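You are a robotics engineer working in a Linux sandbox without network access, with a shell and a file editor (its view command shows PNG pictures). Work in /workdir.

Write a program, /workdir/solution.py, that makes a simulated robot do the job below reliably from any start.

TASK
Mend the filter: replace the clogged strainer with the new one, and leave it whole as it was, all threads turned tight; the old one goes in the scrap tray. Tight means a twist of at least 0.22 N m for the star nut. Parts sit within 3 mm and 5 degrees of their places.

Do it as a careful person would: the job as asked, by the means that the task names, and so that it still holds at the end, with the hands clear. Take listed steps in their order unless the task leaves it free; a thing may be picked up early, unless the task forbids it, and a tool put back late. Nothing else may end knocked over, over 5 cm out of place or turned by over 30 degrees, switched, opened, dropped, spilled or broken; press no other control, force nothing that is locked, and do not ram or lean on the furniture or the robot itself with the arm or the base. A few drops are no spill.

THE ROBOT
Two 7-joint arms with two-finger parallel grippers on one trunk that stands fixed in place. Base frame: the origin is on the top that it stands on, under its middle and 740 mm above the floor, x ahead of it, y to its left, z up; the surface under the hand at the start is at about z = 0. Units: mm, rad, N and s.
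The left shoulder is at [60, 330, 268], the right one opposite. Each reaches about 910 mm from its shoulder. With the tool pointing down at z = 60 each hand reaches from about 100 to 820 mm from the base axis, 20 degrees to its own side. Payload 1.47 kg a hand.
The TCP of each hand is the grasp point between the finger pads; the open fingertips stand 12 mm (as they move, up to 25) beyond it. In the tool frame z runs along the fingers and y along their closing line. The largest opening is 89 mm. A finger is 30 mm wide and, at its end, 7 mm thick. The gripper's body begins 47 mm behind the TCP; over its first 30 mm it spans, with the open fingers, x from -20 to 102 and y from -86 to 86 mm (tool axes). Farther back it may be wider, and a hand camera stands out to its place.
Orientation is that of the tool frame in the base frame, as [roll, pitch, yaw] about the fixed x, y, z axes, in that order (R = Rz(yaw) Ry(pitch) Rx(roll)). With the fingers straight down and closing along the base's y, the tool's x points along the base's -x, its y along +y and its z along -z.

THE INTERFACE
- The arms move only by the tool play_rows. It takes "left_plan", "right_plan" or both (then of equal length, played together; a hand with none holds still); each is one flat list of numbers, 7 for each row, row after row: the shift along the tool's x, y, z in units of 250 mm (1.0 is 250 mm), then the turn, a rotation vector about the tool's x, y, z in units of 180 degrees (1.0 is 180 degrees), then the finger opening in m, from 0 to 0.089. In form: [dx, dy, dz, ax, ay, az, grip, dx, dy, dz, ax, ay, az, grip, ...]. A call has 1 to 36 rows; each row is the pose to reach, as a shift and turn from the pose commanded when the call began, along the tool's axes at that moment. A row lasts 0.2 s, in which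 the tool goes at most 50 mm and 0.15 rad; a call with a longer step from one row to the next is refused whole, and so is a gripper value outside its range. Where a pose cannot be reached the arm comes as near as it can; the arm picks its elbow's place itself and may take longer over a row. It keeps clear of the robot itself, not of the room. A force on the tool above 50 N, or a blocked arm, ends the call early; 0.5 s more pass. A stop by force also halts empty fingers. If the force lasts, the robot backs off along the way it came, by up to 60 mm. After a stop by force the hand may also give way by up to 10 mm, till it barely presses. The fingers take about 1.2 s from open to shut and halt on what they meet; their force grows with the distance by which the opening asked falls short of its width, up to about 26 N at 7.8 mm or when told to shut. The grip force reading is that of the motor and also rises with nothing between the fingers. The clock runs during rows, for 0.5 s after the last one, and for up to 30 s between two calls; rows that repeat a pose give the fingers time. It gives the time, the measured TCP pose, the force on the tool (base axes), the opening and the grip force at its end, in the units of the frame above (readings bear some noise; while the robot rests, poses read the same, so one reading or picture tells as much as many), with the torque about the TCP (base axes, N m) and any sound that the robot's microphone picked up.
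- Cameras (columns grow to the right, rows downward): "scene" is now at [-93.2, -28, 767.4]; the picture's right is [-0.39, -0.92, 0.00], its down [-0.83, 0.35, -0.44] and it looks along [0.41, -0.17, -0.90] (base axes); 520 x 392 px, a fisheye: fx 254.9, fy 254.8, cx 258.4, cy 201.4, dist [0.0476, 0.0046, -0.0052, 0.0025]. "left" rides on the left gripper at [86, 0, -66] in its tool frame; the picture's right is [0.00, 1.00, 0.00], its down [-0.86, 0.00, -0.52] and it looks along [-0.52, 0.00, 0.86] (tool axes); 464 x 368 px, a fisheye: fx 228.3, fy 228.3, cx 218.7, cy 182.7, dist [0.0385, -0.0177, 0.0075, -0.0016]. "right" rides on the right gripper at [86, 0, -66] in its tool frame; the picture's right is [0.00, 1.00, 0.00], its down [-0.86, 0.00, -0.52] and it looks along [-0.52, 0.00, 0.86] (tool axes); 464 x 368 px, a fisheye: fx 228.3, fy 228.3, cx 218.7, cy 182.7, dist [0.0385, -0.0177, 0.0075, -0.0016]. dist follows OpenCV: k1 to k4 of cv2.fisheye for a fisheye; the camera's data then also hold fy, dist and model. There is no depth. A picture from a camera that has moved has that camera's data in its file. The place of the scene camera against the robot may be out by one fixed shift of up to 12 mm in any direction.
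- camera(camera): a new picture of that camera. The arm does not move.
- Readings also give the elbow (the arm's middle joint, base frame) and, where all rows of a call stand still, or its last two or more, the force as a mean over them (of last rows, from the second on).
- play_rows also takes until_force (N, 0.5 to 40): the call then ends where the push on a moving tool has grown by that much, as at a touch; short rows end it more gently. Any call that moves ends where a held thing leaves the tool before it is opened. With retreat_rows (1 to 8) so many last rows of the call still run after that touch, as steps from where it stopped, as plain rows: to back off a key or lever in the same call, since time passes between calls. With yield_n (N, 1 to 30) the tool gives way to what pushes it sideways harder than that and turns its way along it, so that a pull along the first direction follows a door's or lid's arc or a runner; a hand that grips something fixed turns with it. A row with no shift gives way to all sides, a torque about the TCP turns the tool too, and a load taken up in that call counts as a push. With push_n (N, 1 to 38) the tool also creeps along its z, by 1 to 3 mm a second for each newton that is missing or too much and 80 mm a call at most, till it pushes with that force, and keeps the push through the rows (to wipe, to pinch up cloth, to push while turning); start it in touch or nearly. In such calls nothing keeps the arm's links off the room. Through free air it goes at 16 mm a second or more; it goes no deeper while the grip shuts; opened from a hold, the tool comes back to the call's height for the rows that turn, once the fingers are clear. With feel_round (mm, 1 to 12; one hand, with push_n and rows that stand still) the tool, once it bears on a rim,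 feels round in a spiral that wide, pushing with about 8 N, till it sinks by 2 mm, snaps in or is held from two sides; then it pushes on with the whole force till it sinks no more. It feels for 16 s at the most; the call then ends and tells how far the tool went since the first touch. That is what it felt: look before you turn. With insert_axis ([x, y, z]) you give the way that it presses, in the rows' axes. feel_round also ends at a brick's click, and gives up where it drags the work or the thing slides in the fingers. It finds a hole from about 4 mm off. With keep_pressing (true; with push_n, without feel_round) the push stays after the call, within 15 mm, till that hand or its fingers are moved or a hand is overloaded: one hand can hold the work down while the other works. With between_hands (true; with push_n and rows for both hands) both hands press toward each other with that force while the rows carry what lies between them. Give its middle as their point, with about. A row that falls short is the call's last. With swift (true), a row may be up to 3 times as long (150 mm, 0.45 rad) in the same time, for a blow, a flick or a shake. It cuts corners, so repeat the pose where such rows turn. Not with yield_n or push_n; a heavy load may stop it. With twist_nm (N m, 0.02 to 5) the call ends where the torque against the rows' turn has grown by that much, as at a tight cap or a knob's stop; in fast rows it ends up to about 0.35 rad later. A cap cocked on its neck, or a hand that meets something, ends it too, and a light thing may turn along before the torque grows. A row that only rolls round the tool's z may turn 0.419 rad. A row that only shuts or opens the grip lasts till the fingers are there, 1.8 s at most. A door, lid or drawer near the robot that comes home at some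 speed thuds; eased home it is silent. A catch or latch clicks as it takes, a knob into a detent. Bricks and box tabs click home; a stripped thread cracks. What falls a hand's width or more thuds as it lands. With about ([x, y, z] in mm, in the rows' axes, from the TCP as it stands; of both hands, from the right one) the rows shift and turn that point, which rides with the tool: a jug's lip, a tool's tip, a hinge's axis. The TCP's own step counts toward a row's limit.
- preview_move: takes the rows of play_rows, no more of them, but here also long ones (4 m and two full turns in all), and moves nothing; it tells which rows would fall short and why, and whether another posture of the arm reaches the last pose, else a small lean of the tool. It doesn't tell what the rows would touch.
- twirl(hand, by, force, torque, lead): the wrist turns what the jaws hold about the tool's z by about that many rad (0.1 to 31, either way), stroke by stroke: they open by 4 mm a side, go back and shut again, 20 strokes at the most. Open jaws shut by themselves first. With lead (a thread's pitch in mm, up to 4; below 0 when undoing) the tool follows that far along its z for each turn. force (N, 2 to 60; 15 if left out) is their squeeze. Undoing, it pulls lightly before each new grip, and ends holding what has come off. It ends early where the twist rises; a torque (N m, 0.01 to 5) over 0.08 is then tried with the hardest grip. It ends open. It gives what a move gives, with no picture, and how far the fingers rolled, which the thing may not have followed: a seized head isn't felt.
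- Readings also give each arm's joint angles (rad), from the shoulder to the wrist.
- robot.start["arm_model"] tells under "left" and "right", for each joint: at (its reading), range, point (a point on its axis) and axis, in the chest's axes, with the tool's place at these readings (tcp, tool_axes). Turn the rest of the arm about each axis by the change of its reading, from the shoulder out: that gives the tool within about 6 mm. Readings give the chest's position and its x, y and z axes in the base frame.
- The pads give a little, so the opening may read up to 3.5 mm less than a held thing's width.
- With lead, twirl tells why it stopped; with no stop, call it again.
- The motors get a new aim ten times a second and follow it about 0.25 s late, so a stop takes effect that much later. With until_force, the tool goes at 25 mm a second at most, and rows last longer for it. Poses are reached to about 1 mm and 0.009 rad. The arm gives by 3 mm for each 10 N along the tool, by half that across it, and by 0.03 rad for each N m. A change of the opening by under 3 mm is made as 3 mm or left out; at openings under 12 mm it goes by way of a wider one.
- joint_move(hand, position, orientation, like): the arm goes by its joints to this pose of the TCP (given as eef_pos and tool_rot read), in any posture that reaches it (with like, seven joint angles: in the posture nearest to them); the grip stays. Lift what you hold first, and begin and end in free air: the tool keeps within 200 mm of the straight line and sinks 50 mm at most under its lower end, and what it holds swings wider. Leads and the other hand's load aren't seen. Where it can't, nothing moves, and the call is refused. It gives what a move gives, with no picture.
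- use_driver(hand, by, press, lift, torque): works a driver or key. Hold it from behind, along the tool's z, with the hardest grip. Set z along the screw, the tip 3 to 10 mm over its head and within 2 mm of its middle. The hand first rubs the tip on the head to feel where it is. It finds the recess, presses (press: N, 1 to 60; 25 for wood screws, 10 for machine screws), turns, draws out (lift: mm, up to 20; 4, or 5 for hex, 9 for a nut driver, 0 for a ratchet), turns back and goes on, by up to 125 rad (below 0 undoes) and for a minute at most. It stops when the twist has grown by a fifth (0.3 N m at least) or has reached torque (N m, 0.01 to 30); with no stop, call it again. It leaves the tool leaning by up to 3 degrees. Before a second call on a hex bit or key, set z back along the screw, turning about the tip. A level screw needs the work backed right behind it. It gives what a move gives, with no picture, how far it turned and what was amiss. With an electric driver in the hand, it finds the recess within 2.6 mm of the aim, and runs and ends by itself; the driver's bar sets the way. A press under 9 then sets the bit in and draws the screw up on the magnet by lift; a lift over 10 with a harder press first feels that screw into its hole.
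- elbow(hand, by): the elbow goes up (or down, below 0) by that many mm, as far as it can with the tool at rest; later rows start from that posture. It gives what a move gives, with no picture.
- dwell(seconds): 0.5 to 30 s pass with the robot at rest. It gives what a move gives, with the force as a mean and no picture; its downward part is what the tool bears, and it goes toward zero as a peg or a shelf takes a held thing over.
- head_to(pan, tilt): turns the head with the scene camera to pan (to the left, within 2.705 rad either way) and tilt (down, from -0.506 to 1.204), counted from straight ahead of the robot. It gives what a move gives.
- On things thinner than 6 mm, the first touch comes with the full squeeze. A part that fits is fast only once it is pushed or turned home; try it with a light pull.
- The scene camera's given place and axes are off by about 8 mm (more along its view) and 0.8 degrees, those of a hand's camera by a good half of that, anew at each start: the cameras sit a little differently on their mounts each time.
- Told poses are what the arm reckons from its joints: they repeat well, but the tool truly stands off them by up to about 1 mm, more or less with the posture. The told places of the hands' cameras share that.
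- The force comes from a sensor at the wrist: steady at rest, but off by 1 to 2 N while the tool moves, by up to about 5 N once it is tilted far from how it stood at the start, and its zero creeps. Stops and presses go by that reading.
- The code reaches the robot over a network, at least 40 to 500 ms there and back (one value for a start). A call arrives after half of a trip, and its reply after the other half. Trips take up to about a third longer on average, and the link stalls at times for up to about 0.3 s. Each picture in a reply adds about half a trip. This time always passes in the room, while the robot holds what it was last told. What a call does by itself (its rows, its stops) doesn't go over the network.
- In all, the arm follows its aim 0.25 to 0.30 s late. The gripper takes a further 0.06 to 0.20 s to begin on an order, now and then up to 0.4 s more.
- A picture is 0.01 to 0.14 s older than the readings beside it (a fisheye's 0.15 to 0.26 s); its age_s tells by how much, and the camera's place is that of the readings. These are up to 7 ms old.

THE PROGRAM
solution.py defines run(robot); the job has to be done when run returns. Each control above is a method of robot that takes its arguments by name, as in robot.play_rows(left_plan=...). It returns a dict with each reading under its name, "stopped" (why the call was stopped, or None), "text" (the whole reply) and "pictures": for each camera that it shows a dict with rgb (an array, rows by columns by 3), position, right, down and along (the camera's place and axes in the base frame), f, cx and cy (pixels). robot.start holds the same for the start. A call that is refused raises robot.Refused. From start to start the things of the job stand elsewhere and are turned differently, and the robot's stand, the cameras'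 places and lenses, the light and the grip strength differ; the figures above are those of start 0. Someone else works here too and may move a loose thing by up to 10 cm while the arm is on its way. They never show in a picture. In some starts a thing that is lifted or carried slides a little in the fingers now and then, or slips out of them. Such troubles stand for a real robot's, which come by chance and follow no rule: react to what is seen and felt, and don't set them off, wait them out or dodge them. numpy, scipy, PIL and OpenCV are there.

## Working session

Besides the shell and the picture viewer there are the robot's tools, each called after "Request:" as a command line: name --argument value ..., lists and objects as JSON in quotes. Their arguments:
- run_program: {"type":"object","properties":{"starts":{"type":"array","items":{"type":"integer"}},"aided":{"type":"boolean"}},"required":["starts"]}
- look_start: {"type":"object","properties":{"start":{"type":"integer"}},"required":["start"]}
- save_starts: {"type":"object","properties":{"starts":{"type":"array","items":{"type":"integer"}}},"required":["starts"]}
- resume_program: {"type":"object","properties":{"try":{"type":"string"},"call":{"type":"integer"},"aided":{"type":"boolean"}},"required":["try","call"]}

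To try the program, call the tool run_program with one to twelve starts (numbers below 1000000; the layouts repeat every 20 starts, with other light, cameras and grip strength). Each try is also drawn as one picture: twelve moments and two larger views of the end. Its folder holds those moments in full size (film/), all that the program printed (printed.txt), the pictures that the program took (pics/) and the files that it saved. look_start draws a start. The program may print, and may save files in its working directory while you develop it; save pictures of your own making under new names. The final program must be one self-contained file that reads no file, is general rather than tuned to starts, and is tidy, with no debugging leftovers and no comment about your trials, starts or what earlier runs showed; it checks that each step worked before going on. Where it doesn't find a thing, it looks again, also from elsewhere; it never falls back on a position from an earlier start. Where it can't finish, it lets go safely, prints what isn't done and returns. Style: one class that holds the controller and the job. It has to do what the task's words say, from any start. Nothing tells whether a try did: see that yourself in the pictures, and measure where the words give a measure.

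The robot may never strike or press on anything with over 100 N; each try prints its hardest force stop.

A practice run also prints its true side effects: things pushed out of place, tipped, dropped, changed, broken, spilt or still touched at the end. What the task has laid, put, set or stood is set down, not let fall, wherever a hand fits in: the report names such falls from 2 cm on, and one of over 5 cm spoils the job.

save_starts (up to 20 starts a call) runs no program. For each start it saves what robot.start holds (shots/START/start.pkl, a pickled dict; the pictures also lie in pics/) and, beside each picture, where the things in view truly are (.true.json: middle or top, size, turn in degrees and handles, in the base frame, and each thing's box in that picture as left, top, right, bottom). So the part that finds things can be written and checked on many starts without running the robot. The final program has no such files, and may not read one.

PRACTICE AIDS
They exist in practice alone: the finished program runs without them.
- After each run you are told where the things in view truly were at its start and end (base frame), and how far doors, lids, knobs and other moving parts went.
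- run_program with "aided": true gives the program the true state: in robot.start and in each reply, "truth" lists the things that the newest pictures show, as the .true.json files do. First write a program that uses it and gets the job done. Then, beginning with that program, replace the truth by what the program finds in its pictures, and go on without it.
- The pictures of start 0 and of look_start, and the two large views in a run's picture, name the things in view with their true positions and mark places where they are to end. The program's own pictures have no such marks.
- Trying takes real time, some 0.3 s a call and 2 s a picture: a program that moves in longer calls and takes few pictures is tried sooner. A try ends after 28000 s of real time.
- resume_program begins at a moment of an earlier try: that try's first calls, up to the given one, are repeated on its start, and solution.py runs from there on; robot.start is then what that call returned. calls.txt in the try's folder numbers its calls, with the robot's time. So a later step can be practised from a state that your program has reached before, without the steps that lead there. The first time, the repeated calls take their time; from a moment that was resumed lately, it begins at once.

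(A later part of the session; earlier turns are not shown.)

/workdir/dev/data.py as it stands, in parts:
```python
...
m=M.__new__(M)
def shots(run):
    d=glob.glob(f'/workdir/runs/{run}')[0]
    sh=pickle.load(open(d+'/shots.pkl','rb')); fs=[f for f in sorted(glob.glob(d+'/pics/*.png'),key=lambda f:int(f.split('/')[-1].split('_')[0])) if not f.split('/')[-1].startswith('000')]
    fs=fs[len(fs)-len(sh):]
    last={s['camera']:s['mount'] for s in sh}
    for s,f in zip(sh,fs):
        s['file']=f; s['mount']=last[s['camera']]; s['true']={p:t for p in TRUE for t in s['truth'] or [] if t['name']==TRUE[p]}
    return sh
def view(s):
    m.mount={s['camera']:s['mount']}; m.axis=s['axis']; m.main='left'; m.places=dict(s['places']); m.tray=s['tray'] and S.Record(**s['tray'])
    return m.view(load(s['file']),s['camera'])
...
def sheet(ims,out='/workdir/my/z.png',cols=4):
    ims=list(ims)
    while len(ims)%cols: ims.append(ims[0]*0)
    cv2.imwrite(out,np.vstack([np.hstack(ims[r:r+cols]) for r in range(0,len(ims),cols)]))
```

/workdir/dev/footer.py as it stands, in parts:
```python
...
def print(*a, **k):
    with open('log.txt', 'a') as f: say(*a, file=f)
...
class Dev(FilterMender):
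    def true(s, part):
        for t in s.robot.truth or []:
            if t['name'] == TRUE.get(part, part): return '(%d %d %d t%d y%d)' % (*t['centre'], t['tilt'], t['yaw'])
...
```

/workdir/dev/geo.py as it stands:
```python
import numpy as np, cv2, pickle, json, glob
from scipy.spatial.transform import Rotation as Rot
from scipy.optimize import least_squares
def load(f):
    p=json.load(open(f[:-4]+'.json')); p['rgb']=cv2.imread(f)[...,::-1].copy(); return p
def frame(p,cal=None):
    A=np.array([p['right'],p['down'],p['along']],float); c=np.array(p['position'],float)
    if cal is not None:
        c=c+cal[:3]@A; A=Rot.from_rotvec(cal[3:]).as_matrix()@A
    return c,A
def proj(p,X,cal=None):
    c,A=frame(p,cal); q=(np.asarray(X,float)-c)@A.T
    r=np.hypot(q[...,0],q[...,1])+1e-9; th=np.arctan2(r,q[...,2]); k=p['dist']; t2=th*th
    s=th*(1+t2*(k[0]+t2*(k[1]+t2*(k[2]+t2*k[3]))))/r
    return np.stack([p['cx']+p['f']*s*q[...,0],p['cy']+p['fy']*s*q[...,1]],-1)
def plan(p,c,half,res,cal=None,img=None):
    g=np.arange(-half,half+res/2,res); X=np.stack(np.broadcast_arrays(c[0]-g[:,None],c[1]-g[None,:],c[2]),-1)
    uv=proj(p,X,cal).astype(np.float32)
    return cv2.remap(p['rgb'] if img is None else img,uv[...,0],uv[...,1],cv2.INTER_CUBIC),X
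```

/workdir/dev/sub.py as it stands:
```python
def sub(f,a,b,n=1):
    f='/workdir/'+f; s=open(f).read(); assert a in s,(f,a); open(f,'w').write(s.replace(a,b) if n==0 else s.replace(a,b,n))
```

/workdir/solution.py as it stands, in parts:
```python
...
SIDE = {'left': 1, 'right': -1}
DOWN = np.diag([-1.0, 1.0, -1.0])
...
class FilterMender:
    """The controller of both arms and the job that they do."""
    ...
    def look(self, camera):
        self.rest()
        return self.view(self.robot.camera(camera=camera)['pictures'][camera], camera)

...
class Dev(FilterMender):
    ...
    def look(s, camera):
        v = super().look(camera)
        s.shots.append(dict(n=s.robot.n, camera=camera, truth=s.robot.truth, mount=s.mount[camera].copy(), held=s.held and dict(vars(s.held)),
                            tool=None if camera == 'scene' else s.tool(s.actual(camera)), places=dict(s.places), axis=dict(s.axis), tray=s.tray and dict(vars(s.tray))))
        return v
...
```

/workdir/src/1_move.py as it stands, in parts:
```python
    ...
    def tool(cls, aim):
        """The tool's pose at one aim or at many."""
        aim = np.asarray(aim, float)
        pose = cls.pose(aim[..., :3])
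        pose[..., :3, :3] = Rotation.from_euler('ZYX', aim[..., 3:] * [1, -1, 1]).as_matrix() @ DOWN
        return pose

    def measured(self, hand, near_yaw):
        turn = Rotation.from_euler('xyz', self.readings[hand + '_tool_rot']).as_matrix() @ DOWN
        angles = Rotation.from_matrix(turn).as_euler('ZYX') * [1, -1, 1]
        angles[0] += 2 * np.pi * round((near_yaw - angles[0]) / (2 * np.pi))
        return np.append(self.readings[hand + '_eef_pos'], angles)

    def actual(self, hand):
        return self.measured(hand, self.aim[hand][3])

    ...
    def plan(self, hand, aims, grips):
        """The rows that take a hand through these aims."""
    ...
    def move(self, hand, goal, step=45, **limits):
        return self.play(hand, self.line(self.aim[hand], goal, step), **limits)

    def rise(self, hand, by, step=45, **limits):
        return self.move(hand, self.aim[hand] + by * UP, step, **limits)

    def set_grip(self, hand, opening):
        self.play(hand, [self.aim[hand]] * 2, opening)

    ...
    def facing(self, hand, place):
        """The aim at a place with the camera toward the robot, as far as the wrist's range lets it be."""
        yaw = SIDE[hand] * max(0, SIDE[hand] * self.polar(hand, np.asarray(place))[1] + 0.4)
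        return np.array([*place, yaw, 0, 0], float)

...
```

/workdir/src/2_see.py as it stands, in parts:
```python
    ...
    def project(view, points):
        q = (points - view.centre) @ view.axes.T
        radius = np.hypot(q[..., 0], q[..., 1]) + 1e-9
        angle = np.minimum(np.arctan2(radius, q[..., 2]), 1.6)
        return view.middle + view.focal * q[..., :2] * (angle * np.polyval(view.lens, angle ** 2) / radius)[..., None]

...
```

```bash
cd /workdir && python3 - <<'P'
import pickle,numpy as np,json,glob
np.set_printoptions(precision=2,suppress=True,linewidth=200)
for n in range(20):
    s=pickle.load(open(f'shots/{n}/start.pkl','rb'))
    t=json.load(open(glob.glob(f'shots/{n}/pics/*scene*.true.json')[0]))
    T=t if isinstance(t,list) else t.get('things',t)
    f=[x for x in T if x['name']=='star nut']
    print(n,np.round(s['left_eef_pos']),np.array(s['left_joint angles']),np.round(s['right_eef_pos']),np.array(s['right_joint angles']), f and f[0].get('centre'))
s=pickle.load(open('shots/0/start.pkl','rb'))
print(s.keys()); print(s['arm_model'])
P
cat runs/017_start3/log.txt | head -40; cat runs/017_start2/log.txt | head -120
```

```text
0 [360. 154. 395.] [ 1.09 -0.46 -0.41  1.96 -0.18  1.61 -2.42] [ 357. -159.  375.] [ 0.99 -0.48 -0.34  2.04 -0.16  1.55 -2.46] [240.0, 50.0, 139.0]
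1 [373. 275. 388.] [ 1.32 -0.78 -0.67  2.03 -0.46  1.75 -2.43] [ 376. -108.  398.] [ 0.91 -0.29 -0.24  1.84 -0.07  1.58 -2.46] [290.0, 100.0, 139.0]
2 [375. 270. 338.] [ 1.4  -0.88 -0.75  2.18 -0.56  1.68 -2.34] [ 374. -114.  427.] [ 1.   -0.29 -0.32  1.75 -0.09  1.67 -2.45] [290.0, 100.0, 139.0]
3 [332. 426. 402.] [-0.85 -0.64  0.31  2.07  0.19  1.69  2.57] [388.  47. 337.] [ 0.79  0.08  0.07  1.64 -0.01  1.43 -2.28] [290.0, 200.0, 139.0]
4 [369. 130. 393.] [ 1.   -0.37 -0.33  1.91 -0.12  1.58 -2.45] [ 369. -130.  432.] [ 1.05 -0.34 -0.36  1.76 -0.12  1.69 -2.45] [290.0, 50.0, 139.0]
5 [444. 492. 347.] [-1.17 -0.27  0.66  1.92  0.17  1.45  2.59] [391. -29. 332.] [ 0.64 -0.11  0.1   1.87  0.01  1.39 -2.41] [240.0, 200.0, 139.0]
6 [352. 171. 410.] [ 0.9  -0.48 -0.28  1.95 -0.13  1.65 -2.5 ] [ 345. -187.  367.] [ 1.1  -0.61 -0.43  2.12 -0.24  1.58 -2.4 ] [290.0, 100.0, 139.0]
7 [375. 453. 360.] [-0.81 -0.5   0.32  2.1   0.15  1.52  2.61] [391.   5. 431.] [ 0.72  0.04  0.07  1.4  -0.    1.7  -2.35] [240.0, 200.0, 139.0]
8 [349. 177. 357.] [ 1.2  -0.6  -0.5   2.13 -0.27  1.55 -2.36] [ 376. -110.  327.] [ 0.94 -0.33 -0.28  2.08 -0.09  1.38 -2.45] [290.0, 50.0, 139.0]
9 [367. 137. 351.] [ 1.11 -0.44 -0.42  2.07 -0.18  1.48 -2.41] [ 368. -137.  362.] [ 1.02 -0.41 -0.36  2.03 -0.14  1.5  -2.44] [290.0, 50.0, 139.0]
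10 [383.  80. 375.] [ 0.61 -0.23  0.04  1.86  0.01  1.51 -2.49] [ 347. -181.  333.] [ 1.06 -0.59 -0.43  2.22 -0.23  1.48 -2.41] [240.0, 50.0, 139.0]
11 [373. 122. 394.] [ 0.89 -0.34 -0.24  1.89 -0.08  1.58 -2.48] [ 343. -189.  382.] [ 1.12 -0.6  -0.44  2.07 -0.24  1.62 -2.4 ] [290.0, 50.0, 139.0]
12 [374. 114. 347.] [ 0.82 -0.34 -0.18  2.03 -0.06  1.44 -2.48] [ 363. -146.  395.] [ 1.   -0.42 -0.34  1.94 -0.13  1.59 -2.46] [290.0, 50.0, 139.0]
13 [312. 236. 429.] [ 1.01 -0.7  -0.36  2.   -0.23  1.8  -2.46] [317. -45. 377.] [ 0.74 -0.31  0.08  1.93  0.02  1.52 -2.33] [290.0, 150.0, 139.0]
14 [376. 111. 332.] [ 0.88 -0.33 -0.23  2.07 -0.07  1.4  -2.46] [ 346. -183.  373.] [ 1.09 -0.58 -0.42  2.1  -0.23  1.59 -2.41] [290.0, 0.0, 139.0]
15 [340. 391. 356.] [-0.87 -0.73  0.42  2.23  0.27  1.6   2.6 ] [391.  11. 372.] [ 0.71  0.    0.09  1.62 -0.    1.51 -2.34] [240.0, 200.0, 139.0]
16 [359. 292. 362.] [ 1.13 -0.81 -0.61  2.16 -0.43  1.68 -2.51] [391. -24. 404.] [ 0.68 -0.06  0.07  1.6   0.    1.6  -2.4 ] [290.0, 150.0, 139.0]
17 [353. 535. 345.] [-0.95 -0.43  0.26  2.1   0.11  1.46  2.42] [389.  44. 325.] [ 0.75  0.07  0.1   1.69 -0.01  1.39 -2.29] [290.0, 200.0, 139.0]
18 [375. 112. 378.] [ 0.87 -0.32 -0.22  1.92 -0.07  1.53 -2.47] [ 351. -174.  426.] [ 1.13 -0.5  -0.42  1.89 -0.2   1.71 -2.42] [240.0, 100.0, 139.0]
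19 [354. 167. 354.] [ 1.09 -0.54 -0.42  2.12 -0.21  1.52 -2.41] [ 379. -101.  333.] [ 0.83 -0.3  -0.18  2.04 -0.05  1.4  -2.47] [290.0, 50.0, 139.0]
dict_keys(['stopped', 'text', 't', 'left_eef_pos', 'left_tool_rot', 'left_force', 'left_torque', 'left_finger_gap', 'left_grasp_force', 'left_joint angles', 'left_elbow', 'right_eef_pos', 'right_tool_rot', 'right_force', 'right_torque', 'right_finger_gap', 'right_grasp_force', 'right_joint angles', 'right_elbow', 'chest position', 'chest axes', 'head pan, tilt', 'pictures', 'arm_model'])
{'left': {'at': [1.09397, -0.45989, -0.40701, 1.95843, -0.17733, 1.60919, -2.42287], 'range': [[-3.05433, 3.05433], [-2.02458, 2.05949], [-3.05433, 3.05433], [-0.05236, 3.15905], [-3.05433, 3.05433], [-1.65806, 3.10669], [-3.05433, 3.05433]], 'point': [[60.0, 330.0, 0.0], [60.0, 330.0, 0.0], [0.3, 445.5, 262.6], [38.6, 416.7, 284.0], [303.0, 203.6, 373.4], [303.0, 203.6, 373.4], [360.3, 153.6, 276.4]], 'axis': [[0.0, 0.0, -1.0], [0.8884, 0.459, 0.0], [0.2037, -0.3943, -0.8961], [0.6531, 0.7367, -0.1757], [-0.7523, 0.6577, -0.0385], [0.6582, 0.7528, 0.0007], [-0.0005, -0.0005, 1.0]], 'slides': [False, False, False, False, False, False, False], 'tcp': [360.4, 153.7, 126.6], 'tool_axes': [[-1.0, -0.0003, -0.0005], [-0.0003, 1.0, 0.0005], [0.0005, 0.0005, -1.0]]}, 'right': {'at': [0.99082, -0.47909, -0.34243, 2.04273, -0.15708, 1.5523, -2.45655], 'range': [[-3.05433, 3.05433], [-2.02458, 2.05949], [-3.05433, 3.05433], [-0.05236, 3.15905], [-3.05433, 3.05433], [-1.65806, 3.10669], [-3.05433, 3.05433]], 'point': [[60.0, -330.0, 0.0], [60.0, -330.0, 0.0], [-14.0, -443.0, 260.1], [24.8, -415.9, 282.9], [298.1, -207.1, 353.7], [298.1, -207.1, 353.7], [357.1, -158.9, 256.8]], 'axis': [[0.0, 0.0, 1.0], [-0.8365, 0.5479, 0.0], [-0.2526, -0.3856, 0.8874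], [-0.6247, 0.7654, 0.1547], [0.7729, 0.6343, -0.0168], [-0.6344, 0.773, -0.0017], [0.0025, -0.0002, -1.0]], 'slides': [False, False, False, False, False, False, False], 'tcp': [357.5, -159.0, 107.0], 'tool_axes': [[-1.0, -0.0022, -0.0025], [-0.0022, 1.0, -0.0002], [0.0025, -0.0002, -1.0]]}}
      preview left hand would fall short: row 4, 5 (row 4: joint 2, 7 at its end (1 is at the shoulder); short by 0.0 mm and 0.314 rad; another 
      preview left hand would fall short: row 4, 5, 6, 7, 8, 9 (row 4: the arm would meet the robot's body; short by 0.0 mm and 0.192 rad; anoth
      preview left hand would fall short: row 4, 5, 6, 7, 8, 9 (row 4: the arm would meet the robot's body; short by 0.0 mm and 0.192 rad; anoth
#30 t=32 calibrate left from [356. 356. 148.] 0 mount [0. 0. 0. 0. 0. 0.] axis [356. 356.] [(0.22, 0.33), (0.24, 0.29), (0.13, 0.28), (0.22, 0.33)]
      preview left hand would fall short: row 3 (row 3: the arm would meet the robot's body; short by 37.0 mm and 0.0 rad; another posture of th
      preview left hand would fall short: row 2 (row 2: the arm would meet the robot's body; short by 62.0 mm and 0.0 rad; another posture of th
      preview left hand would fall short: row 4, 5 (row 4: the arm would meet the robot's body; short by 17.0 mm and 0.401 rad; another posture 
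      preview left hand would fall short: row 5, 6, 7, 8, 9 (row 5: the arm would meet the robot's body; short by 4.0 mm and 0.209 rad; another 
      preview left hand would fall short: row 5, 6, 7, 8, 9 (row 5: the arm would meet the robot's body; short by 7.0 mm and 0.349 rad; another 
#47 t=48 calibrate left from [296. 220. 148.] 0 mount [0. 0. 0. 0. 0. 0.] axis [296. 220.] [(0.82, 0.91), (0.73, 0.87)]
      preview left hand would fall short: row 2, 3, 4, 5 (row 2: joint 7 at its end (1 is at the shoulder); short by 1.0 mm and 0.175 rad; anoth
      preview left hand would fall short: row 2, 3, 4, 5, 6, 7, 8, 9 (row 2: joint 7 at its end (1 is at the shoulder); short by 0.0 mm and 0.05
      preview left hand would fall short: row 2, 3, 4, 5, 6, 7, 8, 9 (row 2: joint 7 at its end (1 is at the shoulder); short by 0.0 mm and 0.05
#74 t=78 calibrate left from [456. 104. 148.] 0 mount [0. 0. 0. 0. 0. 0.] axis [456. 104.] [(0.4, 0.23), (0.34, 0.18), (0.33, 0.21), (0.38, 0.22)]
      preview left hand would fall short: row 4, 5 (row 4: joint 2, 7 at its end (1 is at the shoulder); short by 0.0 mm and 0.332 rad; another 
      preview left hand would fall short: row 4, 5, 6, 7, 8, 9 (row 4: the arm would meet the robot's body; short by 0.0 mm and 0.227 rad; anoth
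      preview left hand would fall short: row 4, 5, 6, 7, 8, 9 (row 4: the arm would meet the robot's body; short by 0.0 mm and 0.227 rad; anoth
#105 t=118 calibrate left from [364. 352. 148.] 0 mount [0. 0. 0. 0. 0. 0.] axis [364. 352.] [(0.23, 0.32), (0.21, 0.28), (0.2, 0.28), (0.21, 0.31)]
      preview left hand would fall short: row 3 (row 3: the arm would meet the robot's body; short by 35.0 mm and 0.0 rad; another posture of th
      preview left hand would fall short: row 2 (row 2: the arm would meet the robot's body; short by 13.0 mm and 0.017 rad; another posture of 
      preview left hand would fall short: row 4, 5 (row 4: the arm would meet the robot's body; short by 17.0 mm and 0.401 rad; another posture 
      preview left hand would fall short: row 5, 6, 7, 8, 9 (row 5: the arm would meet the robot's body; short by 5.0 mm and 0.279 rad; another 
      preview left hand would fall short: row 5, 6, 7, 8, 9 (row 5: the arm would meet the robot's body; short by 5.0 mm and 0.279 rad; another 
#122 t=135 calibrate left from [300. 208. 148.] 0 mount [0. 0. 0. 0. 0. 0.] axis [300. 208.] [(0.83, 0.91), (0.71, 0.93)]
      preview left hand would fall short: row 2 (row 2: the arm would meet the robot's body; short by 29.0 mm and 0.017 rad; another posture of 
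      preview left hand would fall short: row 2 (row 2: the arm would meet the robot's body; short by 53.0 mm and 0.0 rad; another posture of th
      preview left hand would fall short: row 3 (row 3: the arm would meet the robot's body; short by 82.0 mm and 0.0 rad; another posture of th
      preview left hand would fall short: row 3 (row 3: the arm would meet the robot's body; short by 98.0 mm and 0.0 rad; another posture of th
      preview left hand would fall short: row 5 (row 5: joint 2 at its end (1 is at the shoulder); short by 105.0 mm and 0.0 rad; another postur
      preview left hand would fall short: row 9 (row 9: joint 1, 2 at its end (1 is at the shoulder); short by 27.0 mm and 0.07 rad; another pos
      preview left hand would fall short: row 9 (row 9: joint 1, 2 at its end (1 is at the shoulder); short by 91.0 mm and 0.0 rad; another post
#129 t=135 calibrate left from [228. 164. 148.] 0 mount [0. 0. 0. 0. 0. 0.] axis [228. 164.] []
      preview left hand would fall short: row 4, 5 (row 4: the arm would meet the robot's body; short by 0.0 mm and 0.297 rad; another posture o
      preview left hand would fall short: row 4, 5, 6, 7, 8, 9 (row 4: the arm would meet the robot's body; short by 0.0 mm and 0.157 rad; anoth
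      preview left hand would fall short: row 4, 5, 6, 7, 8, 9 (row 4: the arm would meet the robot's body; short by 0.0 mm and 0.157 rad; anoth
#160 t=176 calibrate left from [352. 356. 148.] 0 mount [0. 0. 0. 0. 0. 0.] axis [352. 356.] [(0.2, 0.26), (0.21, 0.29), (0.19, 0.26), (0.21, 0.33)]
      preview left hand would fall short: row 3 (row 3: the arm would meet the robot's body; short by 35.0 mm and 0.0 rad; another posture of th
      preview left hand would fall short: row 2 (row 2: the arm would meet the robot's body; short by 61.0 mm and 0.0 rad; another posture of th
      preview left hand would fall short: row 4, 5 (row 4: the arm would meet the robot's body; short by 12.0 mm and 0.297 rad; another posture 
      preview left hand would fall short: row 5, 6, 7, 8, 9 (row 5: the arm would meet the robot's body; short by 4.0 mm and 0.192 rad; another 
#33 t=42 calibrate left from [276. 108. 148.] 7 mount [-0.38 -3.55  7.63 -2.   -1.54 -2.52] axis [288.51 100.76] [(0.76, 0.8), (0.77, 1.0), (0.89, 0.91), (0.81, 0.93), (0.9, 0.65), (0.74, 0.95), (0.83, 0.96)]
#62 t=83 calibrate right from [288.51 100.76 148.  ] 7 mount [-0.14 -4.2   9.12  2.38  0.97  6.17] axis [288.73 100.16] [(0.93, 0.85), (0.84, 0.95), (0.88, 0.97), (0.82, 0.96), (0.81, 0.89), (0.8, 0.93), (0.81, 0.98)]
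#62 t=83 survey tray [ 324. -256.] new [289. 220.  72.] (292 219 36 t0 y-58) (290 100 139 t0 y-90)
#62 t=83 TRANSFER nut bench left
#64 t=89   choose left [288.51 100.76 157.     0.     0.     0.  ]
#67 t=94   watch nut l [288.82 100.71 139.01] 0.0 filter true (290 100 139 t0 y-90) moved 0.3 [(0.83, 0.87)]
#70 t=100   watch nut l [289.42 101.02 139.03] 0.0 filter true (290 100 139 t0 y-90) moved 0.7 [(0.78, 0.94)]
#73 t=104   watch nut l [289.6  100.87 139.09] 0.0 filter true (290 100 139 t0 y-90) moved 0.2 [(0.8, 0.98)]
#77 t=110   hold nut [-0.08  0.57  8.83] [ 0.29 -0.04] mid [289.74 100.97 139.07] true (290 100 139 t0 y-90) gap 40.0 27.5 F [ 0.14 -0.22  0.66] [(0.8, 0.98), (0.82, 0.98)]
#77 t=110     bias [ 0.98  0.01 -0.81  0.04  0.86 -0.  ]
#78 t=115     regrip [289.2  100.3  157.     4.01   0.    -0.  ] [-1.97 -1.6  -6.85] [-0.09, -0.02, -0.03] (290 100 140 t0 y139)
#80 t=125     regrip [289.1 100.2 157.9   4.    0.   -0. ] [-2.09 -1.82 -7.34] [-0.08, 0.04, -0.01] (290 100 141 t0 y8)
#82 t=134     regrip [289.1 100.2 159.1   4.   -0.   -0. ] [ 1.79 -1.26 -8.63] [-0.09, 0.0, 0.01] (290 100 141 t0 y-123)
#84 t=143     regrip [289.3 100.5 159.4   4.   -0.   -0. ] [ 1.73 -0.77 -8.85] [-0.07, 0.01, 0.04] (290 100 142 t0 y107)
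#86 t=153     regrip [289.2 100.5 160.5   4.   -0.   -0. ] [ 1.3  -1.27 -8.42] [-0.04, 0.01, 0.04] (290 100 143 t0 y-24)
#88 t=162     regrip [289.1  100.6  161.5    4.01  -0.    -0.  ] [ 1.8  -1.77 -7.77] [-0.09, -0.01, -0.03] (290 100 144 t0 y-155)
#90 t=172     regrip [289.2 100.8 162.    4.   -0.   -0. ] [ 1.69 -1.17 -8.37] [-0.05, 0.02, 0.03] (290 100 145 t0 y74)
#92 t=181     regrip [289.4  100.5  163.5    4.01   0.    -0.  ] [ 2.74 -2.45 -7.26] [-0.06, 0.04, 0.03] (290 100 145 t0 y-57)
#94 t=190     regrip [289.  100.3 163.8   4.   -0.   -0. ] [ 2.61 -1.74 -7.68] [-0.06, 0.01, -0.04] (290 100 146 t0 y173)
#97 t=201   unscrewed (290 100 156 t1 y39)
#99 t=203   choose left [159.49   9.75  26.83  -1.05  -0.01   0.  ]
#104 t=216   held nut [-0.06 -0.37 16.48] [ 1.64 -0.04] mid [158.47   9.58  26.53] true (159 9 27 t1 y108) gap 38.8 25.9 F [0.16 0.36 0.02] [(0.42, 0.01), (0.54, 0.01)]
   #107 t=221.9 stopped: stopped in row 6 (left hand): the force on the too | 
#111 t=227   watch nut l None None true (160 9 9 t0 y107) moved inf [(0.52, 0.05), (0.0, 0.0), (0.28, 0.3)]
#116 t=235   watch nut l [158.7    9.58   9.  ] 0.0 bench true (160 9 9 t0 y107) moved inf [(0.13, 0.09), (0.52, 0.58)]
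#116 t=235 TRANSFER dome bench left
#117 t=235   choose left [288.51 100.76 122.     0.     0.     0.  ]
#120 t=240   watch dome l [288.62 100.79  84.96] 0.0 filter true (290 100 85 t0 y-90) moved 0.1 [(0.64, 0.9)]
#123 t=245   watch dome l [289.62 101.02  84.86] 0.1 filter true (290 100 85 t0 y-90) moved 1.1 [(0.62, 0.82)]
#126 t=250   watch dome l [289.4  101.02  85.01] 0.1 filter true (290 100 85 t0 y-90) moved 0.3 [(0.56, 0.76)]
#130 t=256   hold dome [ 0.44  0.54 -7.58] [ 0.1  -0.28] mid [289.17 101.42  85.08] true (290 100 85 t0 y-90) gap 56.0 27.7 F [0.2  0.35 0.37] [(0.54, 0.75), (0.73, 0.75)]
#130 t=256     bias [ 1.03  0.18 -0.4   1.08  0.17  0.  ]
#132 t=262   choose left [240.42 -70.54  82.42   0.    -0.     0.  ]
#136 t=268   held dome [ 1.42  0.43 -8.59] [-1.26  0.63] mid [237.63 -70.21  71.01] true (241 -71 71 t0 y-90) gap 56.0 27.7 F [ 0.16  0.3  -1.45] [(0.77, 0.78)]
   #139 t=273.4 stopped: stopped in row 6 (left hand): the force on the too | 
#143 t=278   watch dome l [241.02 -69.33  45.03] 0.1 bench true (243 -71 45 t0 y-90) moved 1.3 [(0.73, 0.98)]
#143 t=278 TRANSFER old tray right
#146 t=284   choose right [288.51 100.76 112.     0.     0.     0.  ]
#149 t=289   watch old r [289.25  99.97  75.96] 0.0 filter true (290 100 76 t0 y-90) moved 1.1 [(0.93, 0.82)]
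#152 t=295   watch old r [289.14 100.04  75.88] 0.0 filter true (290 100 76 t0 y-90) moved 0.2 [(0.86, 1.05)]
#155 t=300   watch old r [289.13 100.22  75.8 ] 0.0 filter true (290 100 76 t0 y-90) moved 0.2 [(0.89, 1.09)]
#159 t=305   hold old [-0.05  0.22  0.55] [-0.    0.05] mid [289.15 100.75  75.75] true (290 100 76 t0 y-90) gap 38.0 27.7 F [-0.1   0.86  0.01] [(0.88, 1.09), (0.83, 1.09)]
#159 t=305     bias [ 0.89  0.04 -0.76  0.06 -0.41 -0.  ]
#161 t=312   choose right [ 323.92 -256.21   76.55   -0.13    0.      0.  ]
#165 t=318   held old [-0.04  0.25  0.35] [ 0.09 -0.04] mid [ 324.35 -256.09  100.25] true (325 -256 100 t0 y-103) gap 37.6 26.9 F [-0.03  0.41 -0.3 ] [(0.83, 1.15)]
   #168 t=323.8 stopped: stopped in row 7 (right hand): the force on the to | 
#172 t=329   watch old r [ 324.57 -255.75   39.96] 0.0 tray true (325 -256 40 t0 y-103) moved 0.4 [(0.9, 1.07)]
#172 t=329 TRANSFER new filter left
#174 t=333   choose left [289. 220.  72.   0.   0.   0.]
#177 t=337   watch new l [291.33 219.89  35.98] 0.0 bench true (292 219 36 t0 y-58) moved 2.3 [(0.87, 1.0)]
#180 t=343   watch new l [291.79 219.76  36.01] 0.1 bench true (292 219 36 t0 y-58) moved 0.5 [(0.86, 1.0)]
#183 t=347   watch new l [291.89 219.97  36.18] 0.2 bench true (292 219 36 t0 y-58) moved 0.3 [(0.84, 0.97)]
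#187 t=353   hold new [0.2  0.43 0.07] [-0.26 -0.12] mid [291.84 219.85  36.23] true (292 219 36 t0 y-58) gap 38.0 26.6 F [-0.04  0.44  0.48] [(0.83, 0.88), (0.83, 0.88)]
#187 t=353     bias [ 0.05  0.07  0.12  0.18 -0.33 -0.  ]
#189 t=355   choose left [288.71 100.33 221.07   0.     0.     0.  ]
#193 t=360   held new [-0.67  0.69  0.81] [-0.62 -0.19] mid [289.46 100.75 189.8 ] true (289 99 191 t0 y-58) gap 38.0 26.7 F [ 0.15  0.45 -0.14] [(0.81, 0.95)]
   #196 t=372.1 stopped: stopped in row 22 (left hand): the force on the to | 
#198 t=373   held new [-0.61  0.54  0.66] [-0.36 -0.23] mid [289.66 100.84  75.75] true (289 99 76 t1 y-58) gap 38.0 27.3 F [0.05 0.71 0.2 ] [(0.73, 0.86)]
#202 t=379   watch new l [289.3  101.06  75.97] 0.0 filter true (290 100 76 t0 y-57) moved 0.4 [(0.75, 0.92)]
#202 t=379 TRANSFER dome filter left
#203 t=379   choose left [241.06 -69.36  82.03   0.     0.     0.  ]
#208 t=386   watch dome l [241.72 -69.48  45.07] 0.1 bench true (243 -71 45 t0 y-90) moved 0.7 [(0.77, 0.98)]
#211 t=391   watch dome l [242.51 -69.87  45.02] 0.1 bench true (243 -71 45 t0 y-90) moved 0.9 [(0.66, 0.97)]
#214 t=396   watch dome l [243.57 -69.76  45.13] 0.0 bench true (243 -71 45 t0 y-90) moved 1.0 [(0.62, 0.93)]
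#218 t=402   hold dome [-0.38  0.42 -8.37] [ 0.4  -0.12] mid [243.67 -69.25  45.26] true (243 -70 45 t0 y-90) gap 56.0 27.8 F [0.1  0.22 0.17] [(0.65, 0.79), (0.63, 0.78)]
#218 t=402     bias [-2.01 -0.49  1.18  0.07 -0.5   0.  ]
#220 t=404   choose left [288.97 100.56 230.64   0.    -0.01   0.  ]
   #222 t=408.9 stopped: stopped in row 4 (left hand): the held thing left the tool; the commanded pose is now the measured one | heard: thud
Trying again: the dome slipped out of the fingers.
#222 t=409 RECOVER {'nut': '(50 -69 9 t0 y129)', 'dome': '(114 53 45 t179 y8)', 'new': '(290 100 76 t0 y-57)', 'old': '(325 -256 40 t0 y-103)'}
#225 t=415    then {'nut': '(50 -69 9 t0 y129)', 'dome': '(115 54 45 t180 y11)', 'new': '(290 100 76 t0 y-57)', 'old': '(325 -256 40 t0 y-103)'}
#229 t=418   watch dome l None None true (115 54 45 t180 y11) moved inf [(0.43, 0.14), (0.33, 0.82)]
#233 t=424   watch dome l None None true (115 54 45 t180 y11) moved inf [(0.39, 0.17), (0.36, 0.82)]
#238 t=436   watch dome r [114.85  54.79  44.99] 0.0 bench true (115 54 45 t180 y11) moved inf [(0.38, 0.28), (0.75, 0.89)]
#240 t=442   choose left [114.85  54.79  81.99  -0.52   0.     0.  ]
#243 t=447   watch dome l [114.35  56.08  45.09] 0.0 bench true (115 54 45 t180 y11) moved 1.4 [(0.53, 0.57)]
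#246 t=453   watch dome l None None true (115 54 45 t180 y11) moved inf [(0.46, 0.52), (0.39, 0.7), (0.37, 0.82)]
#252 t=465   watch dome r [284.66  99.42  95.18] 3.4 None true (115 54 45 t180 y11) moved inf [(0.52, 0.77)]
#254 t=470   choose left [287.17 100.42 132.1   -0.52   0.     0.  ]
#257 t=475   watch dome l None None true (115 54 45 t180 y11) moved inf [(0.32, 0.01), (0.36, 0.11), (0.4, 0.84)]
#262 t=482   watch dome l None None true (115 54 45 t180 y11) moved inf [(0.48, 0.16), (0.25, 0.79)]
#266 t=487   watch dome l None None true (115 54 45 t180 y11) moved inf [(0.4, 0.16), (0.37, 0.82)]
#271 t=499   watch dome r [114.72  54.73  44.98] 0.0 bench true (115 54 45 t180 y11) moved inf [(0.43, 0.06), (0.76, 0.89)]
#273 t=505   choose left [114.71  54.73  81.98  -0.52   0.     0.  ]
#276 t=510   watch dome l [114.61  55.62  45.04] 0.0 bench true (115 54 45 t180 y11) moved 0.9 [(0.53, 0.57)]
#279 t=516   watch dome l [114.64  55.74  45.18] 0.0 bench true (115 54 45 t180 y11) moved 0.2 [(0.51, 0.52)]
#282 t=521   watch dome l [114.12  55.75  45.45] 0.1 bench true (115 54 45 t180 y11) moved 0.6 [(0.52, 0.52)]
#286 t=526   hold dome [-0.59  0.09 -7.84] [-0.11 -0.04] mid [113.87  55.51  45.64] true (115 54 45 t180 y11) gap 54.8 27.5 F [0.06 0.36 0.59] [(0.51, 0.43), (0.42, 0.45), (0.29, 0.67)]
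#286 t=526     bias [0. 0. 0. 0. 0. 0.]
#288 t=530   choose left [288.83 100.88 231.16   0.     0.     0.  ]
#292 t=536   held dome [-0.59  0.09 -7.84] [-0.11 -0.04] mid [289.7  100.69 199.84] true (292 100 199 t180 y41) gap 54.8 27.2 F [-0.37  0.15 -1.4 ] [(0.46, 0.7), (0.36, 0.77)]
   #294 t=541.1 stopped: stopped in row 11 (left hand): the force on the to | 
   #295 t=542.6 stopped: stopped in row 3 (left hand): the force on the too | 
#297 t=544   held dome [-0.59  0.09 -7.84] [-0.11 -0.04] mid [289.29 100.76 158.04] true (291 100 157 t180 y41) gap 54.8 27.7 F [-0.63  0.26  0.34] [(0.42, 0.7), (0.35, 0.82)]
#300 t=550   held dome [-0.59  0.09 -7.84] [-0.11 -0.04] mid [288.79 101.46 199.74] true (291 101 199 t180 y41) gap 54.8 27.0 F [-0.45  0.21 -1.4 ] [(0.43, 0.7), (0.35, 0.8)]
   #302 t=555.5 stopped: stopped in row 11 (left hand): the force on the to | 
   #303 t=557.1 stopped: stopped in row 3 (left hand): the force on the too | 
#305 t=558   held dome [-0.59  0.09 -7.84] [-0.11 -0.04] mid [289.39 100.96 158.04] true (291 100 157 t180 y41) gap 54.8 27.4 F [-0.46  0.36  0.39] [(0.45, 0.72), (0.37, 0.77)]
#308 t=564   held dome [-0.59  0.09 -7.84] [-0.11 -0.04] mid [289.29 101.36 199.54] true (291 101 199 t179 y41) gap 54.8 26.7 F [-0.24  0.12 -1.36] [(0.39, 0.7), (0.38, 0.8)]
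   #310 t=569.2 stopped: stopped in row 4 (left hand): the force on the too | 
   #311 t=574.4 stopped: stopped in row 22 (left hand): the force on the to | 
#313 t=576   held dome [-0.59  0.09 -7.84] [-0.11 -0.04] mid [291.19 101.06 158.54] true (292 100 158 t178 y41) gap 54.8 27.0 F [-0.33  0.19  0.54] [(0.39, 0.7), (0.38, 0.84)]
#316 t=582   held dome [-0.59  0.09 -7.84] [-0.11 -0.04] mid [290.49 101.16 199.64] true (292 100 199 t177 y41) gap 54.8 27.5 F [-0.19  0.2  -1.46] [(0.45, 0.7), (0.39, 0.75)]
   #318 t=587.7 stopped: stopped in row 11 (left hand): the force on the to | 
   #319 t=589.2 stopped: stopped in row 3 (left hand): the force on the too | 
#321 t=590   held dome [-0.59  0.09 -7.84] [-0.11 -0.04] mid [289.59 101.46 158.14] true (291 101 157 t179 y42) gap 54.8 27.0 F [-0.3   0.29  0.4 ] [(0.39, 0.7), (0.4, 0.83)]
#324 t=596   held dome [-0.59  0.09 -7.84] [-0.11 -0.04] mid [289.01 101.86 199.54] true (291 101 199 t179 y42) gap 54.8 27.1 F [-0.28  0.26 -1.55] [(0.43, 0.7), (0.34, 0.81)]
   #326 t=602.6 stopped: stopped in row 11 (left hand): the force on the to | 
   #327 t=604.1 stopped: stopped in row 3 (left hand): the force on the too | 
#329 t=605   held dome [-0.59  0.09 -7.84] [-0.11 -0.04] mid [288.69 101.   157.84] true (290 100 157 t180 y42) gap 54.8 27.2 F [-0.14  0.26  0.54] [(0.45, 0.7), (0.37, 0.76)]
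#332 t=611   held dome [-0.59  0.09 -7.84] [-0.11 -0.04] mid [287.81 101.3  199.74] true (290 101 199 t180 y42) gap 54.8 26.8 F [-0.24  0.19 -1.3 ] [(0.44, 0.7), (0.34, 0.8)]
   #334 t=615.6 stopped: stopped in row 4 (left hand): the force on the too | 
   #335 t=620.8 stopped: stopped in row 22 (left hand): the force on the to | 
#337 t=622   held dome [-0.59  0.09 -7.84] [-0.11 -0.04] mid [289.69 100.   157.74] true (291 99 157 t179 y42) gap 54.8 27.1 F [-0.14  0.51  0.51] [(0.43, 0.7), (0.35, 0.78)]
#340 t=628   held dome [-0.59  0.09 -7.84] [-0.11 -0.04] mid [289.21  99.9  199.94] true (291 99 199 t179 y42) gap 54.8 26.4 F [-0.18  0.31 -1.57] [(0.45, 0.7), (0.4, 0.8)]
   #342 t=632.7 stopped: stopped in row 4 (left hand): the force on the too | 
   #343 t=634.2 stopped: stopped in row 3 (left hand): the force on the too | 
#345 t=636   held dome [-0.59  0.09 -7.84] [-0.11 -0.04] mid [292.21 100.9  186.64] true (294 100 186 t179 y42) gap 54.8 26.8 F [ 0.08  0.   -0.41] [(0.37, 0.7), (0.44, 0.76)]
#348 t=640   held dome [-0.59  0.09 -7.84] [-0.11 -0.04] mid [291.91 101.1  200.04] true (293 101 199 t179 y42) gap 54.8 27.4 F [ 0.04  0.21 -1.52] [(0.45, 0.7), (0.36, 0.77)]
   #350 t=644.6 stopped: stopped in row 4 (left hand): the force on the too | 
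```

```bash
cd /workdir && python3 - <<'P'
import sys; sys.path.insert(0,'dev')
from sub import sub
sub('src/1_move.py',"Rotation.from_euler('ZYX', aim[..., 3:] * [1, -1, 1]).as_matrix() @ DOWN","Rotation.from_euler('ZXY', aim[..., [3, 5, 4]] * [1, 1, -1]).as_matrix() @ DOWN")
sub('src/1_move.py',"Rotation.from_matrix(turn).as_euler('ZYX') * [1, -1, 1]","Rotation.from_matrix(turn).as_euler('ZXY')[[0, 2, 1]] * [1, -1, 1]")
P
cat src/[0-9]_*.py > solution.py && cat >> solution.py <<'P'

np.set_printoptions(precision=2, suppress=True, linewidth=200)
def run(robot):
    j = FilterMender(robot)
    def st(tag, h):
        r = j.readings; print(tag, h, j.actual(h), np.array(r[h + '_joint angles']), r[h + '_elbow'], r['t'], r['stopped'])
    def jm(h, aim, like):
        T = j.tool(aim)
        try:
            j.readings = robot.joint_move(hand=h, position=list(aim[:3]), orientation=list(Rotation.from_matrix(T[:3, :3]).as_euler('xyz')), like=like)
            j.aim[h] = aim.copy(); st('jm', h)
        except robot.Refused as e: print('refused', e)
    LIKE = [1.1, -0.5, -0.4, 2.0, -0.2, 1.6, -2.4]
    for h in SIDE:
        j.rise(h, 400 - j.aim[h][2]); st('up', h)
        jm(h, j.facing(h, (300, 450 * SIDE[h], 400)), LIKE)
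        j.rise(h, -60); st('home', h)
    robot.head_to(pan=0.1, tilt=1.1); j.look('scene')
    def pv(h, *goals):
        aims = []; cur = j.aim[h]
        for g in goals:
            aims += list(np.linspace(cur, g, 36 // len(goals) + 1)[1:]); cur = g
        t = robot.preview_move(**j.plan(h, np.array(aims), 89))['text']
        return t[:170] if 'fall short' in t else 'ok'
    for x, y in ((290, 200), (240, 200)):
        for z in (260, 157, 112):
            a = j.facing('left', (x, y, z)); print(x, y, z, pv('left', a, a + [0, 0, 0, 4, 0, 0]))
    for x in (330, 400):
      for h in SIDE:
        s = SIDE[h]
        for tag, yaw, lean in (('taker', 1.57, -1.57), ('lying', 4.71, 0), ('flip', 4.71, 1.57), ('flip2', 1.57, -1.57), ('fwd', -1.57, 1.57)):
            a = np.array([x, 100 * s, 330, s * yaw, 0, 0]); b = a + [0, 0, 0, 0, lean, 0]
            print(x, h, tag, pv(h, a, b, b - [0, 80 * s, 0, 0, 0, 0]))
    for h in SIDE:
        s = SIDE[h]
        j.move(h, np.array([380, 110 * s, 330, s * 1.571, 0, 0])); st('a', h)
        j.move(h, np.array([380, 110 * s, 330, s * 1.571, -1.571, 0])); st('b', h)
    for h in SIDE:
        j.set_grip(h, 60)
        try: j.move(h, np.array([380, 34 * SIDE[h], 330, SIDE[h] * 1.571, -1.571, 0]), 10)
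        except InterruptedError as e: print(e)
        st('c', h)
    j.look('scene'); j.look('left')
    j.move('left', np.array([380, 150, 330, 1.571, -1.571, 0])); j.move('left', np.array([380, 150, 330, 1.571, 0, 0]))
    try:
        j.move('left', np.array([380, 150, 330, 4.712, 0, 0])); st('d', 'left')
        j.move('left', np.array([380, 10, 330, 4.712, 0, 0]), 10); st('e', 'left')
    except InterruptedError as e: print(e)
    j.look('scene'); j.look('right')
P
```

```text
(no output)
```

Request:
run_program --starts '[3]' --aided true

```text
start 3: the program ran to its end; ended at 73 s after 55 calls; force stops 0; side effects: none; picture: runs/018_start3/film.png
truly, at the start (base frame, mm): strainer middle [228.0, 285.0, 36.0], turned -179.0 degrees; filter dome middle [290.0, 200.0, 85.0], turned -90.0 degrees; star nut middle [290.0, 200.0, 139.0], turned -90.0 degrees; clogged strainer middle [290.0, 200.0, 76.0], turned -90.0 degrees; scrap top [320.0, -160.0, 4.0], turned -90.0 degrees; leaflet middle [490.0, 242.0, 133.0], turned -81.0 degrees; scrap tray middle [320.0, -160.0, 18.0], turned -90.0 degrees
truly, at the end (base frame, mm): strainer middle [228.0, 285.0, 36.0], turned -179.0 degrees; filter dome middle [290.0, 200.0, 85.0], turned -90.0 degrees; star nut middle [290.0, 200.0, 139.0], turned -90.0 degrees; clogged strainer middle [290.0, 200.0, 76.0], turned -90.0 degrees; scrap top [320.0, -160.0, 4.0], turned -90.0 degrees; scrap tray middle [320.0, -160.0, 18.0], turned -90.0 degrees; leaflet middle [490.0, 242.0, 133.0], turned -81.0 degrees
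] [ 0.78  0.12  0.08  1.41 -0.01  1.62 -2.28] [118.0, -266.0, 553.1] 10.1 None
jm right [ 300.   -450.9   400.     -0.87    0.     -0.  ] [ 0.69 -0.93 -0.56  2.08 -0.47  1.87 -2.1 ] [-83.0, -483.9, 479.0] 12.5 None
home right [ 300.   -449.7   339.4    -0.86    0.     -0.  ] [ 0.65 -1.01 -0.61  2.29 -0.52  1.75 -2.08] [-100.9, -490.8, 459.9] 13.8 None
290 200 260 ok
290 200 157 ok
290 200 112 ok
240 200 260 ok
240 200 157 ok
240 200 112 ok
330 left taker ok
330 left lying ok
330 left flip ok
330 left flip2 ok
330 left fwd left hand would fall short: row 18, 19, 20, 21, 22, 23, 24, 25, 26, 27, 28, 29, 30, 31, 32, 33, 34, 35, 36 (row 18: joint 2, 7 at its end (1 is at the shoulder); short by
330 right taker ok
330 right lying ok
330 right flip ok
330 right flip2 ok
330 right fwd right hand would fall short: row 18, 19, 20, 21, 22, 23, 24, 25, 26, 27, 28, 29, 30, 31, 32, 33, 34, 35, 36 (row 18: joint 2, 7 at its end (1 is at the shoulder); short b
400 left taker ok
400 left lying ok
400 left flip ok
400 left flip2 ok
400 left fwd left hand would fall short: row 16, 17, 18, 19, 20, 21, 22, 23, 24, 25, 26, 27, 28, 29, 30, 31, 32, 33, 34, 35, 36 (row 16: joint 2, 7 at its end (1 is at the shoulder); 
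400 right taker ok
400 right lying ok
400 right flip ok
400 right flip2 ok
400 right fwd right hand would fall short: row 16, 17, 18, 19, 20, 21, 22, 23, 24, 25, 26, 27, 28, 29, 30, 31, 32, 33, 34, 35, 36 (row 16: joint 2, 7 at its end (1 is at the shoulder);
a left [379.6  108.6  329.6    1.57  -0.    -0.  ] [ 0.75 -0.31 -0.12  2.06 -0.04  1.39 -0.93] [35.0, 362.0, 563.0] 30.3 None
b left [380.2  109.8  329.6    1.57  -1.57  -0.  ] [ 1.24 -0.86 -1.14  2.67  1.1   0.9  -2.17] [38.0, 542.0, 476.0] 33.8 None
a right [ 379.6  -111.    330.1    -1.57   -0.     -0.  ] [ 0.76 -0.31 -0.14  2.06 -0.04  1.39 -0.94] [36.0, -363.0, 563.0] 37.1 None
b right [ 379.7  -110.6   330.2    -1.57   -1.57   -0.  ] [ 1.23 -0.85 -1.13  2.67  1.1   0.91 -2.16] [36.0, -540.1, 477.9] 41.4 None
c left [379.5   33.7  329.6    1.57  -1.57  -0.  ] [ 1.51 -0.78 -1.12  2.62  1.38  0.74 -2.33] [95.9, 523.1, 492.1] 45.8 None
c right [380.3  -34.2  329.7   -1.57  -1.57  -0.  ] [ 1.51 -0.79 -1.12  2.62  1.37  0.74 -2.32] [96.1, -524.2, 491.0] 50.3 None
d left [379.5  150.1  330.4    4.72   0.     0.  ] [ 0.17 -0.4   0.27  2.12  0.11  1.4   1.98] [-9.1, 327.9, 558.0] 65.2 None
e left [379.8    9.5  329.6    4.71   0.     0.  ] [ 0.25 -0.1   0.51  1.85  0.05  1.38  2.31] [67.9, 301.9, 564.2] 68.9 None
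```

```bash
cd /workdir && head -5 runs/018_start3/printed.txt; ls runs/018_start3/pics; python3 - <<'P'
import cv2,glob,numpy as np
fs=sorted(f for f in glob.glob('/workdir/runs/018_start3/pics/*.png') if '/000' not in f)
ims=[cv2.resize(cv2.imread(f),(400,300)) for f in fs]
ims.append(ims[0]*0)
cv2.imwrite('/workdir/my/z.png',np.vstack([np.hstack(ims[:3]),np.hstack(ims[3:6])]))
P
```

```text
up left [332.  426.1 400.    0.   -0.    0. ] [-0.85 -0.65  0.31  2.08  0.19  1.68  2.57] [-18.0, 217.0, 532.1] 0.9 None
jm left [299.8  449.4  400.     0.86   0.    -0.  ] [ 0.7  -0.94 -0.56  2.08 -0.47  1.88 -2.09] [-82.0, 488.0, 477.0] 7.2 None
home left [299.7  449.8  339.5    0.86   0.    -0.  ] [ 0.67 -1.02 -0.61  2.29 -0.53  1.75 -2.07] [-100.0, 494.9, 456.9] 8.6 None
up right [388.4  47.5 399.8   0.    0.   -0. ] [ 0.78  0.12  0.08  1.41 -0.01  1.62 -2.28] [118.0, -266.0, 553.1] 10.1 None
jm right [ 300.   -450.9   400.     -0.87    0.     -0.  ] [ 0.69 -0.93 -0.56  2.08 -0.47  1.87 -2.1 ] [-83.0, -483.9, 479.0] 12.5 None
000_left.json
000_left.png
000_right.json
000_right.png
000_scene.json
000_scene.png
011_scene.json
011_scene.png
052_scene.json
052_scene.png
054_left.json
054_left.png
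063_scene.json
063_scene.png
065_right.json
065_right.png
```

View /workdir/my/z.png

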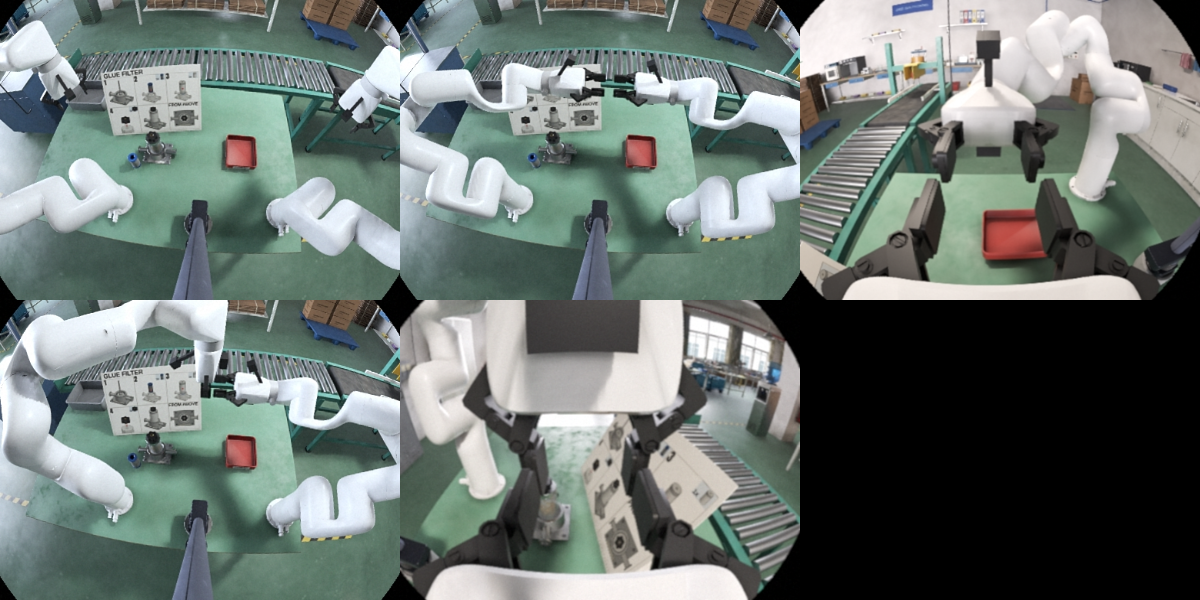

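```bash
cd /workdir && ls runs/008_start0/pics | tail -30 | tr '\n' ' '; python3 - <<'P'
import sys; sys.path.insert(0,'dev')
from data import *
sh=shots('017_start2')
ims=[]
for s in sh:
    if s['n'] in (229,238,243,246,104,111,116):
        v=view(s); part='dome' if s['n']>200 else 'nut'
        c=m.project(v,np.array(s['true'][part]['centre'],float)).astype(int)
        im=cv2.copyMakeBorder(np.ascontiguousarray(v.picture['rgb'][...,::-1]),100,100,100,100,0)[c[1]+25:c[1]+175,c[0]+25:c[0]+175]
        ims.append(cv2.resize(im,(300,300),interpolation=cv2.INTER_CUBIC)[::-1,::-1])
f=sorted(glob.glob('runs/008_start0/pics/23*.png'))[0]; im=cv2.imread(f); ims.append(cv2.resize(im,(378,300))[::-1,::-1][:,39:339])
sheet(ims)
P
```

```text
153_left.json 153_left.png 185_left.json 185_left.png 190_left.json 190_left.png 193_left.json 193_left.png 196_left.json 196_left.png 203_left.json 203_left.png 220_left.json 220_left.png 228_left.json 228_left.png 231_left.json 231_left.png 237_left.json 237_left.png 246_left.json 246_left.png 252_left.json 252_left.png 261_left.json 261_left.png 266_left.json 266_left.png Traceback (most recent call last):
  File "<stdin>", line 10, in <module>
cv2.error: OpenCV(4.12.0) /io/opencv/modules/imgproc/src/resize.cpp:4208: error: (-215:Assertion failed) !ssize.empty() in function 'resize'
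```

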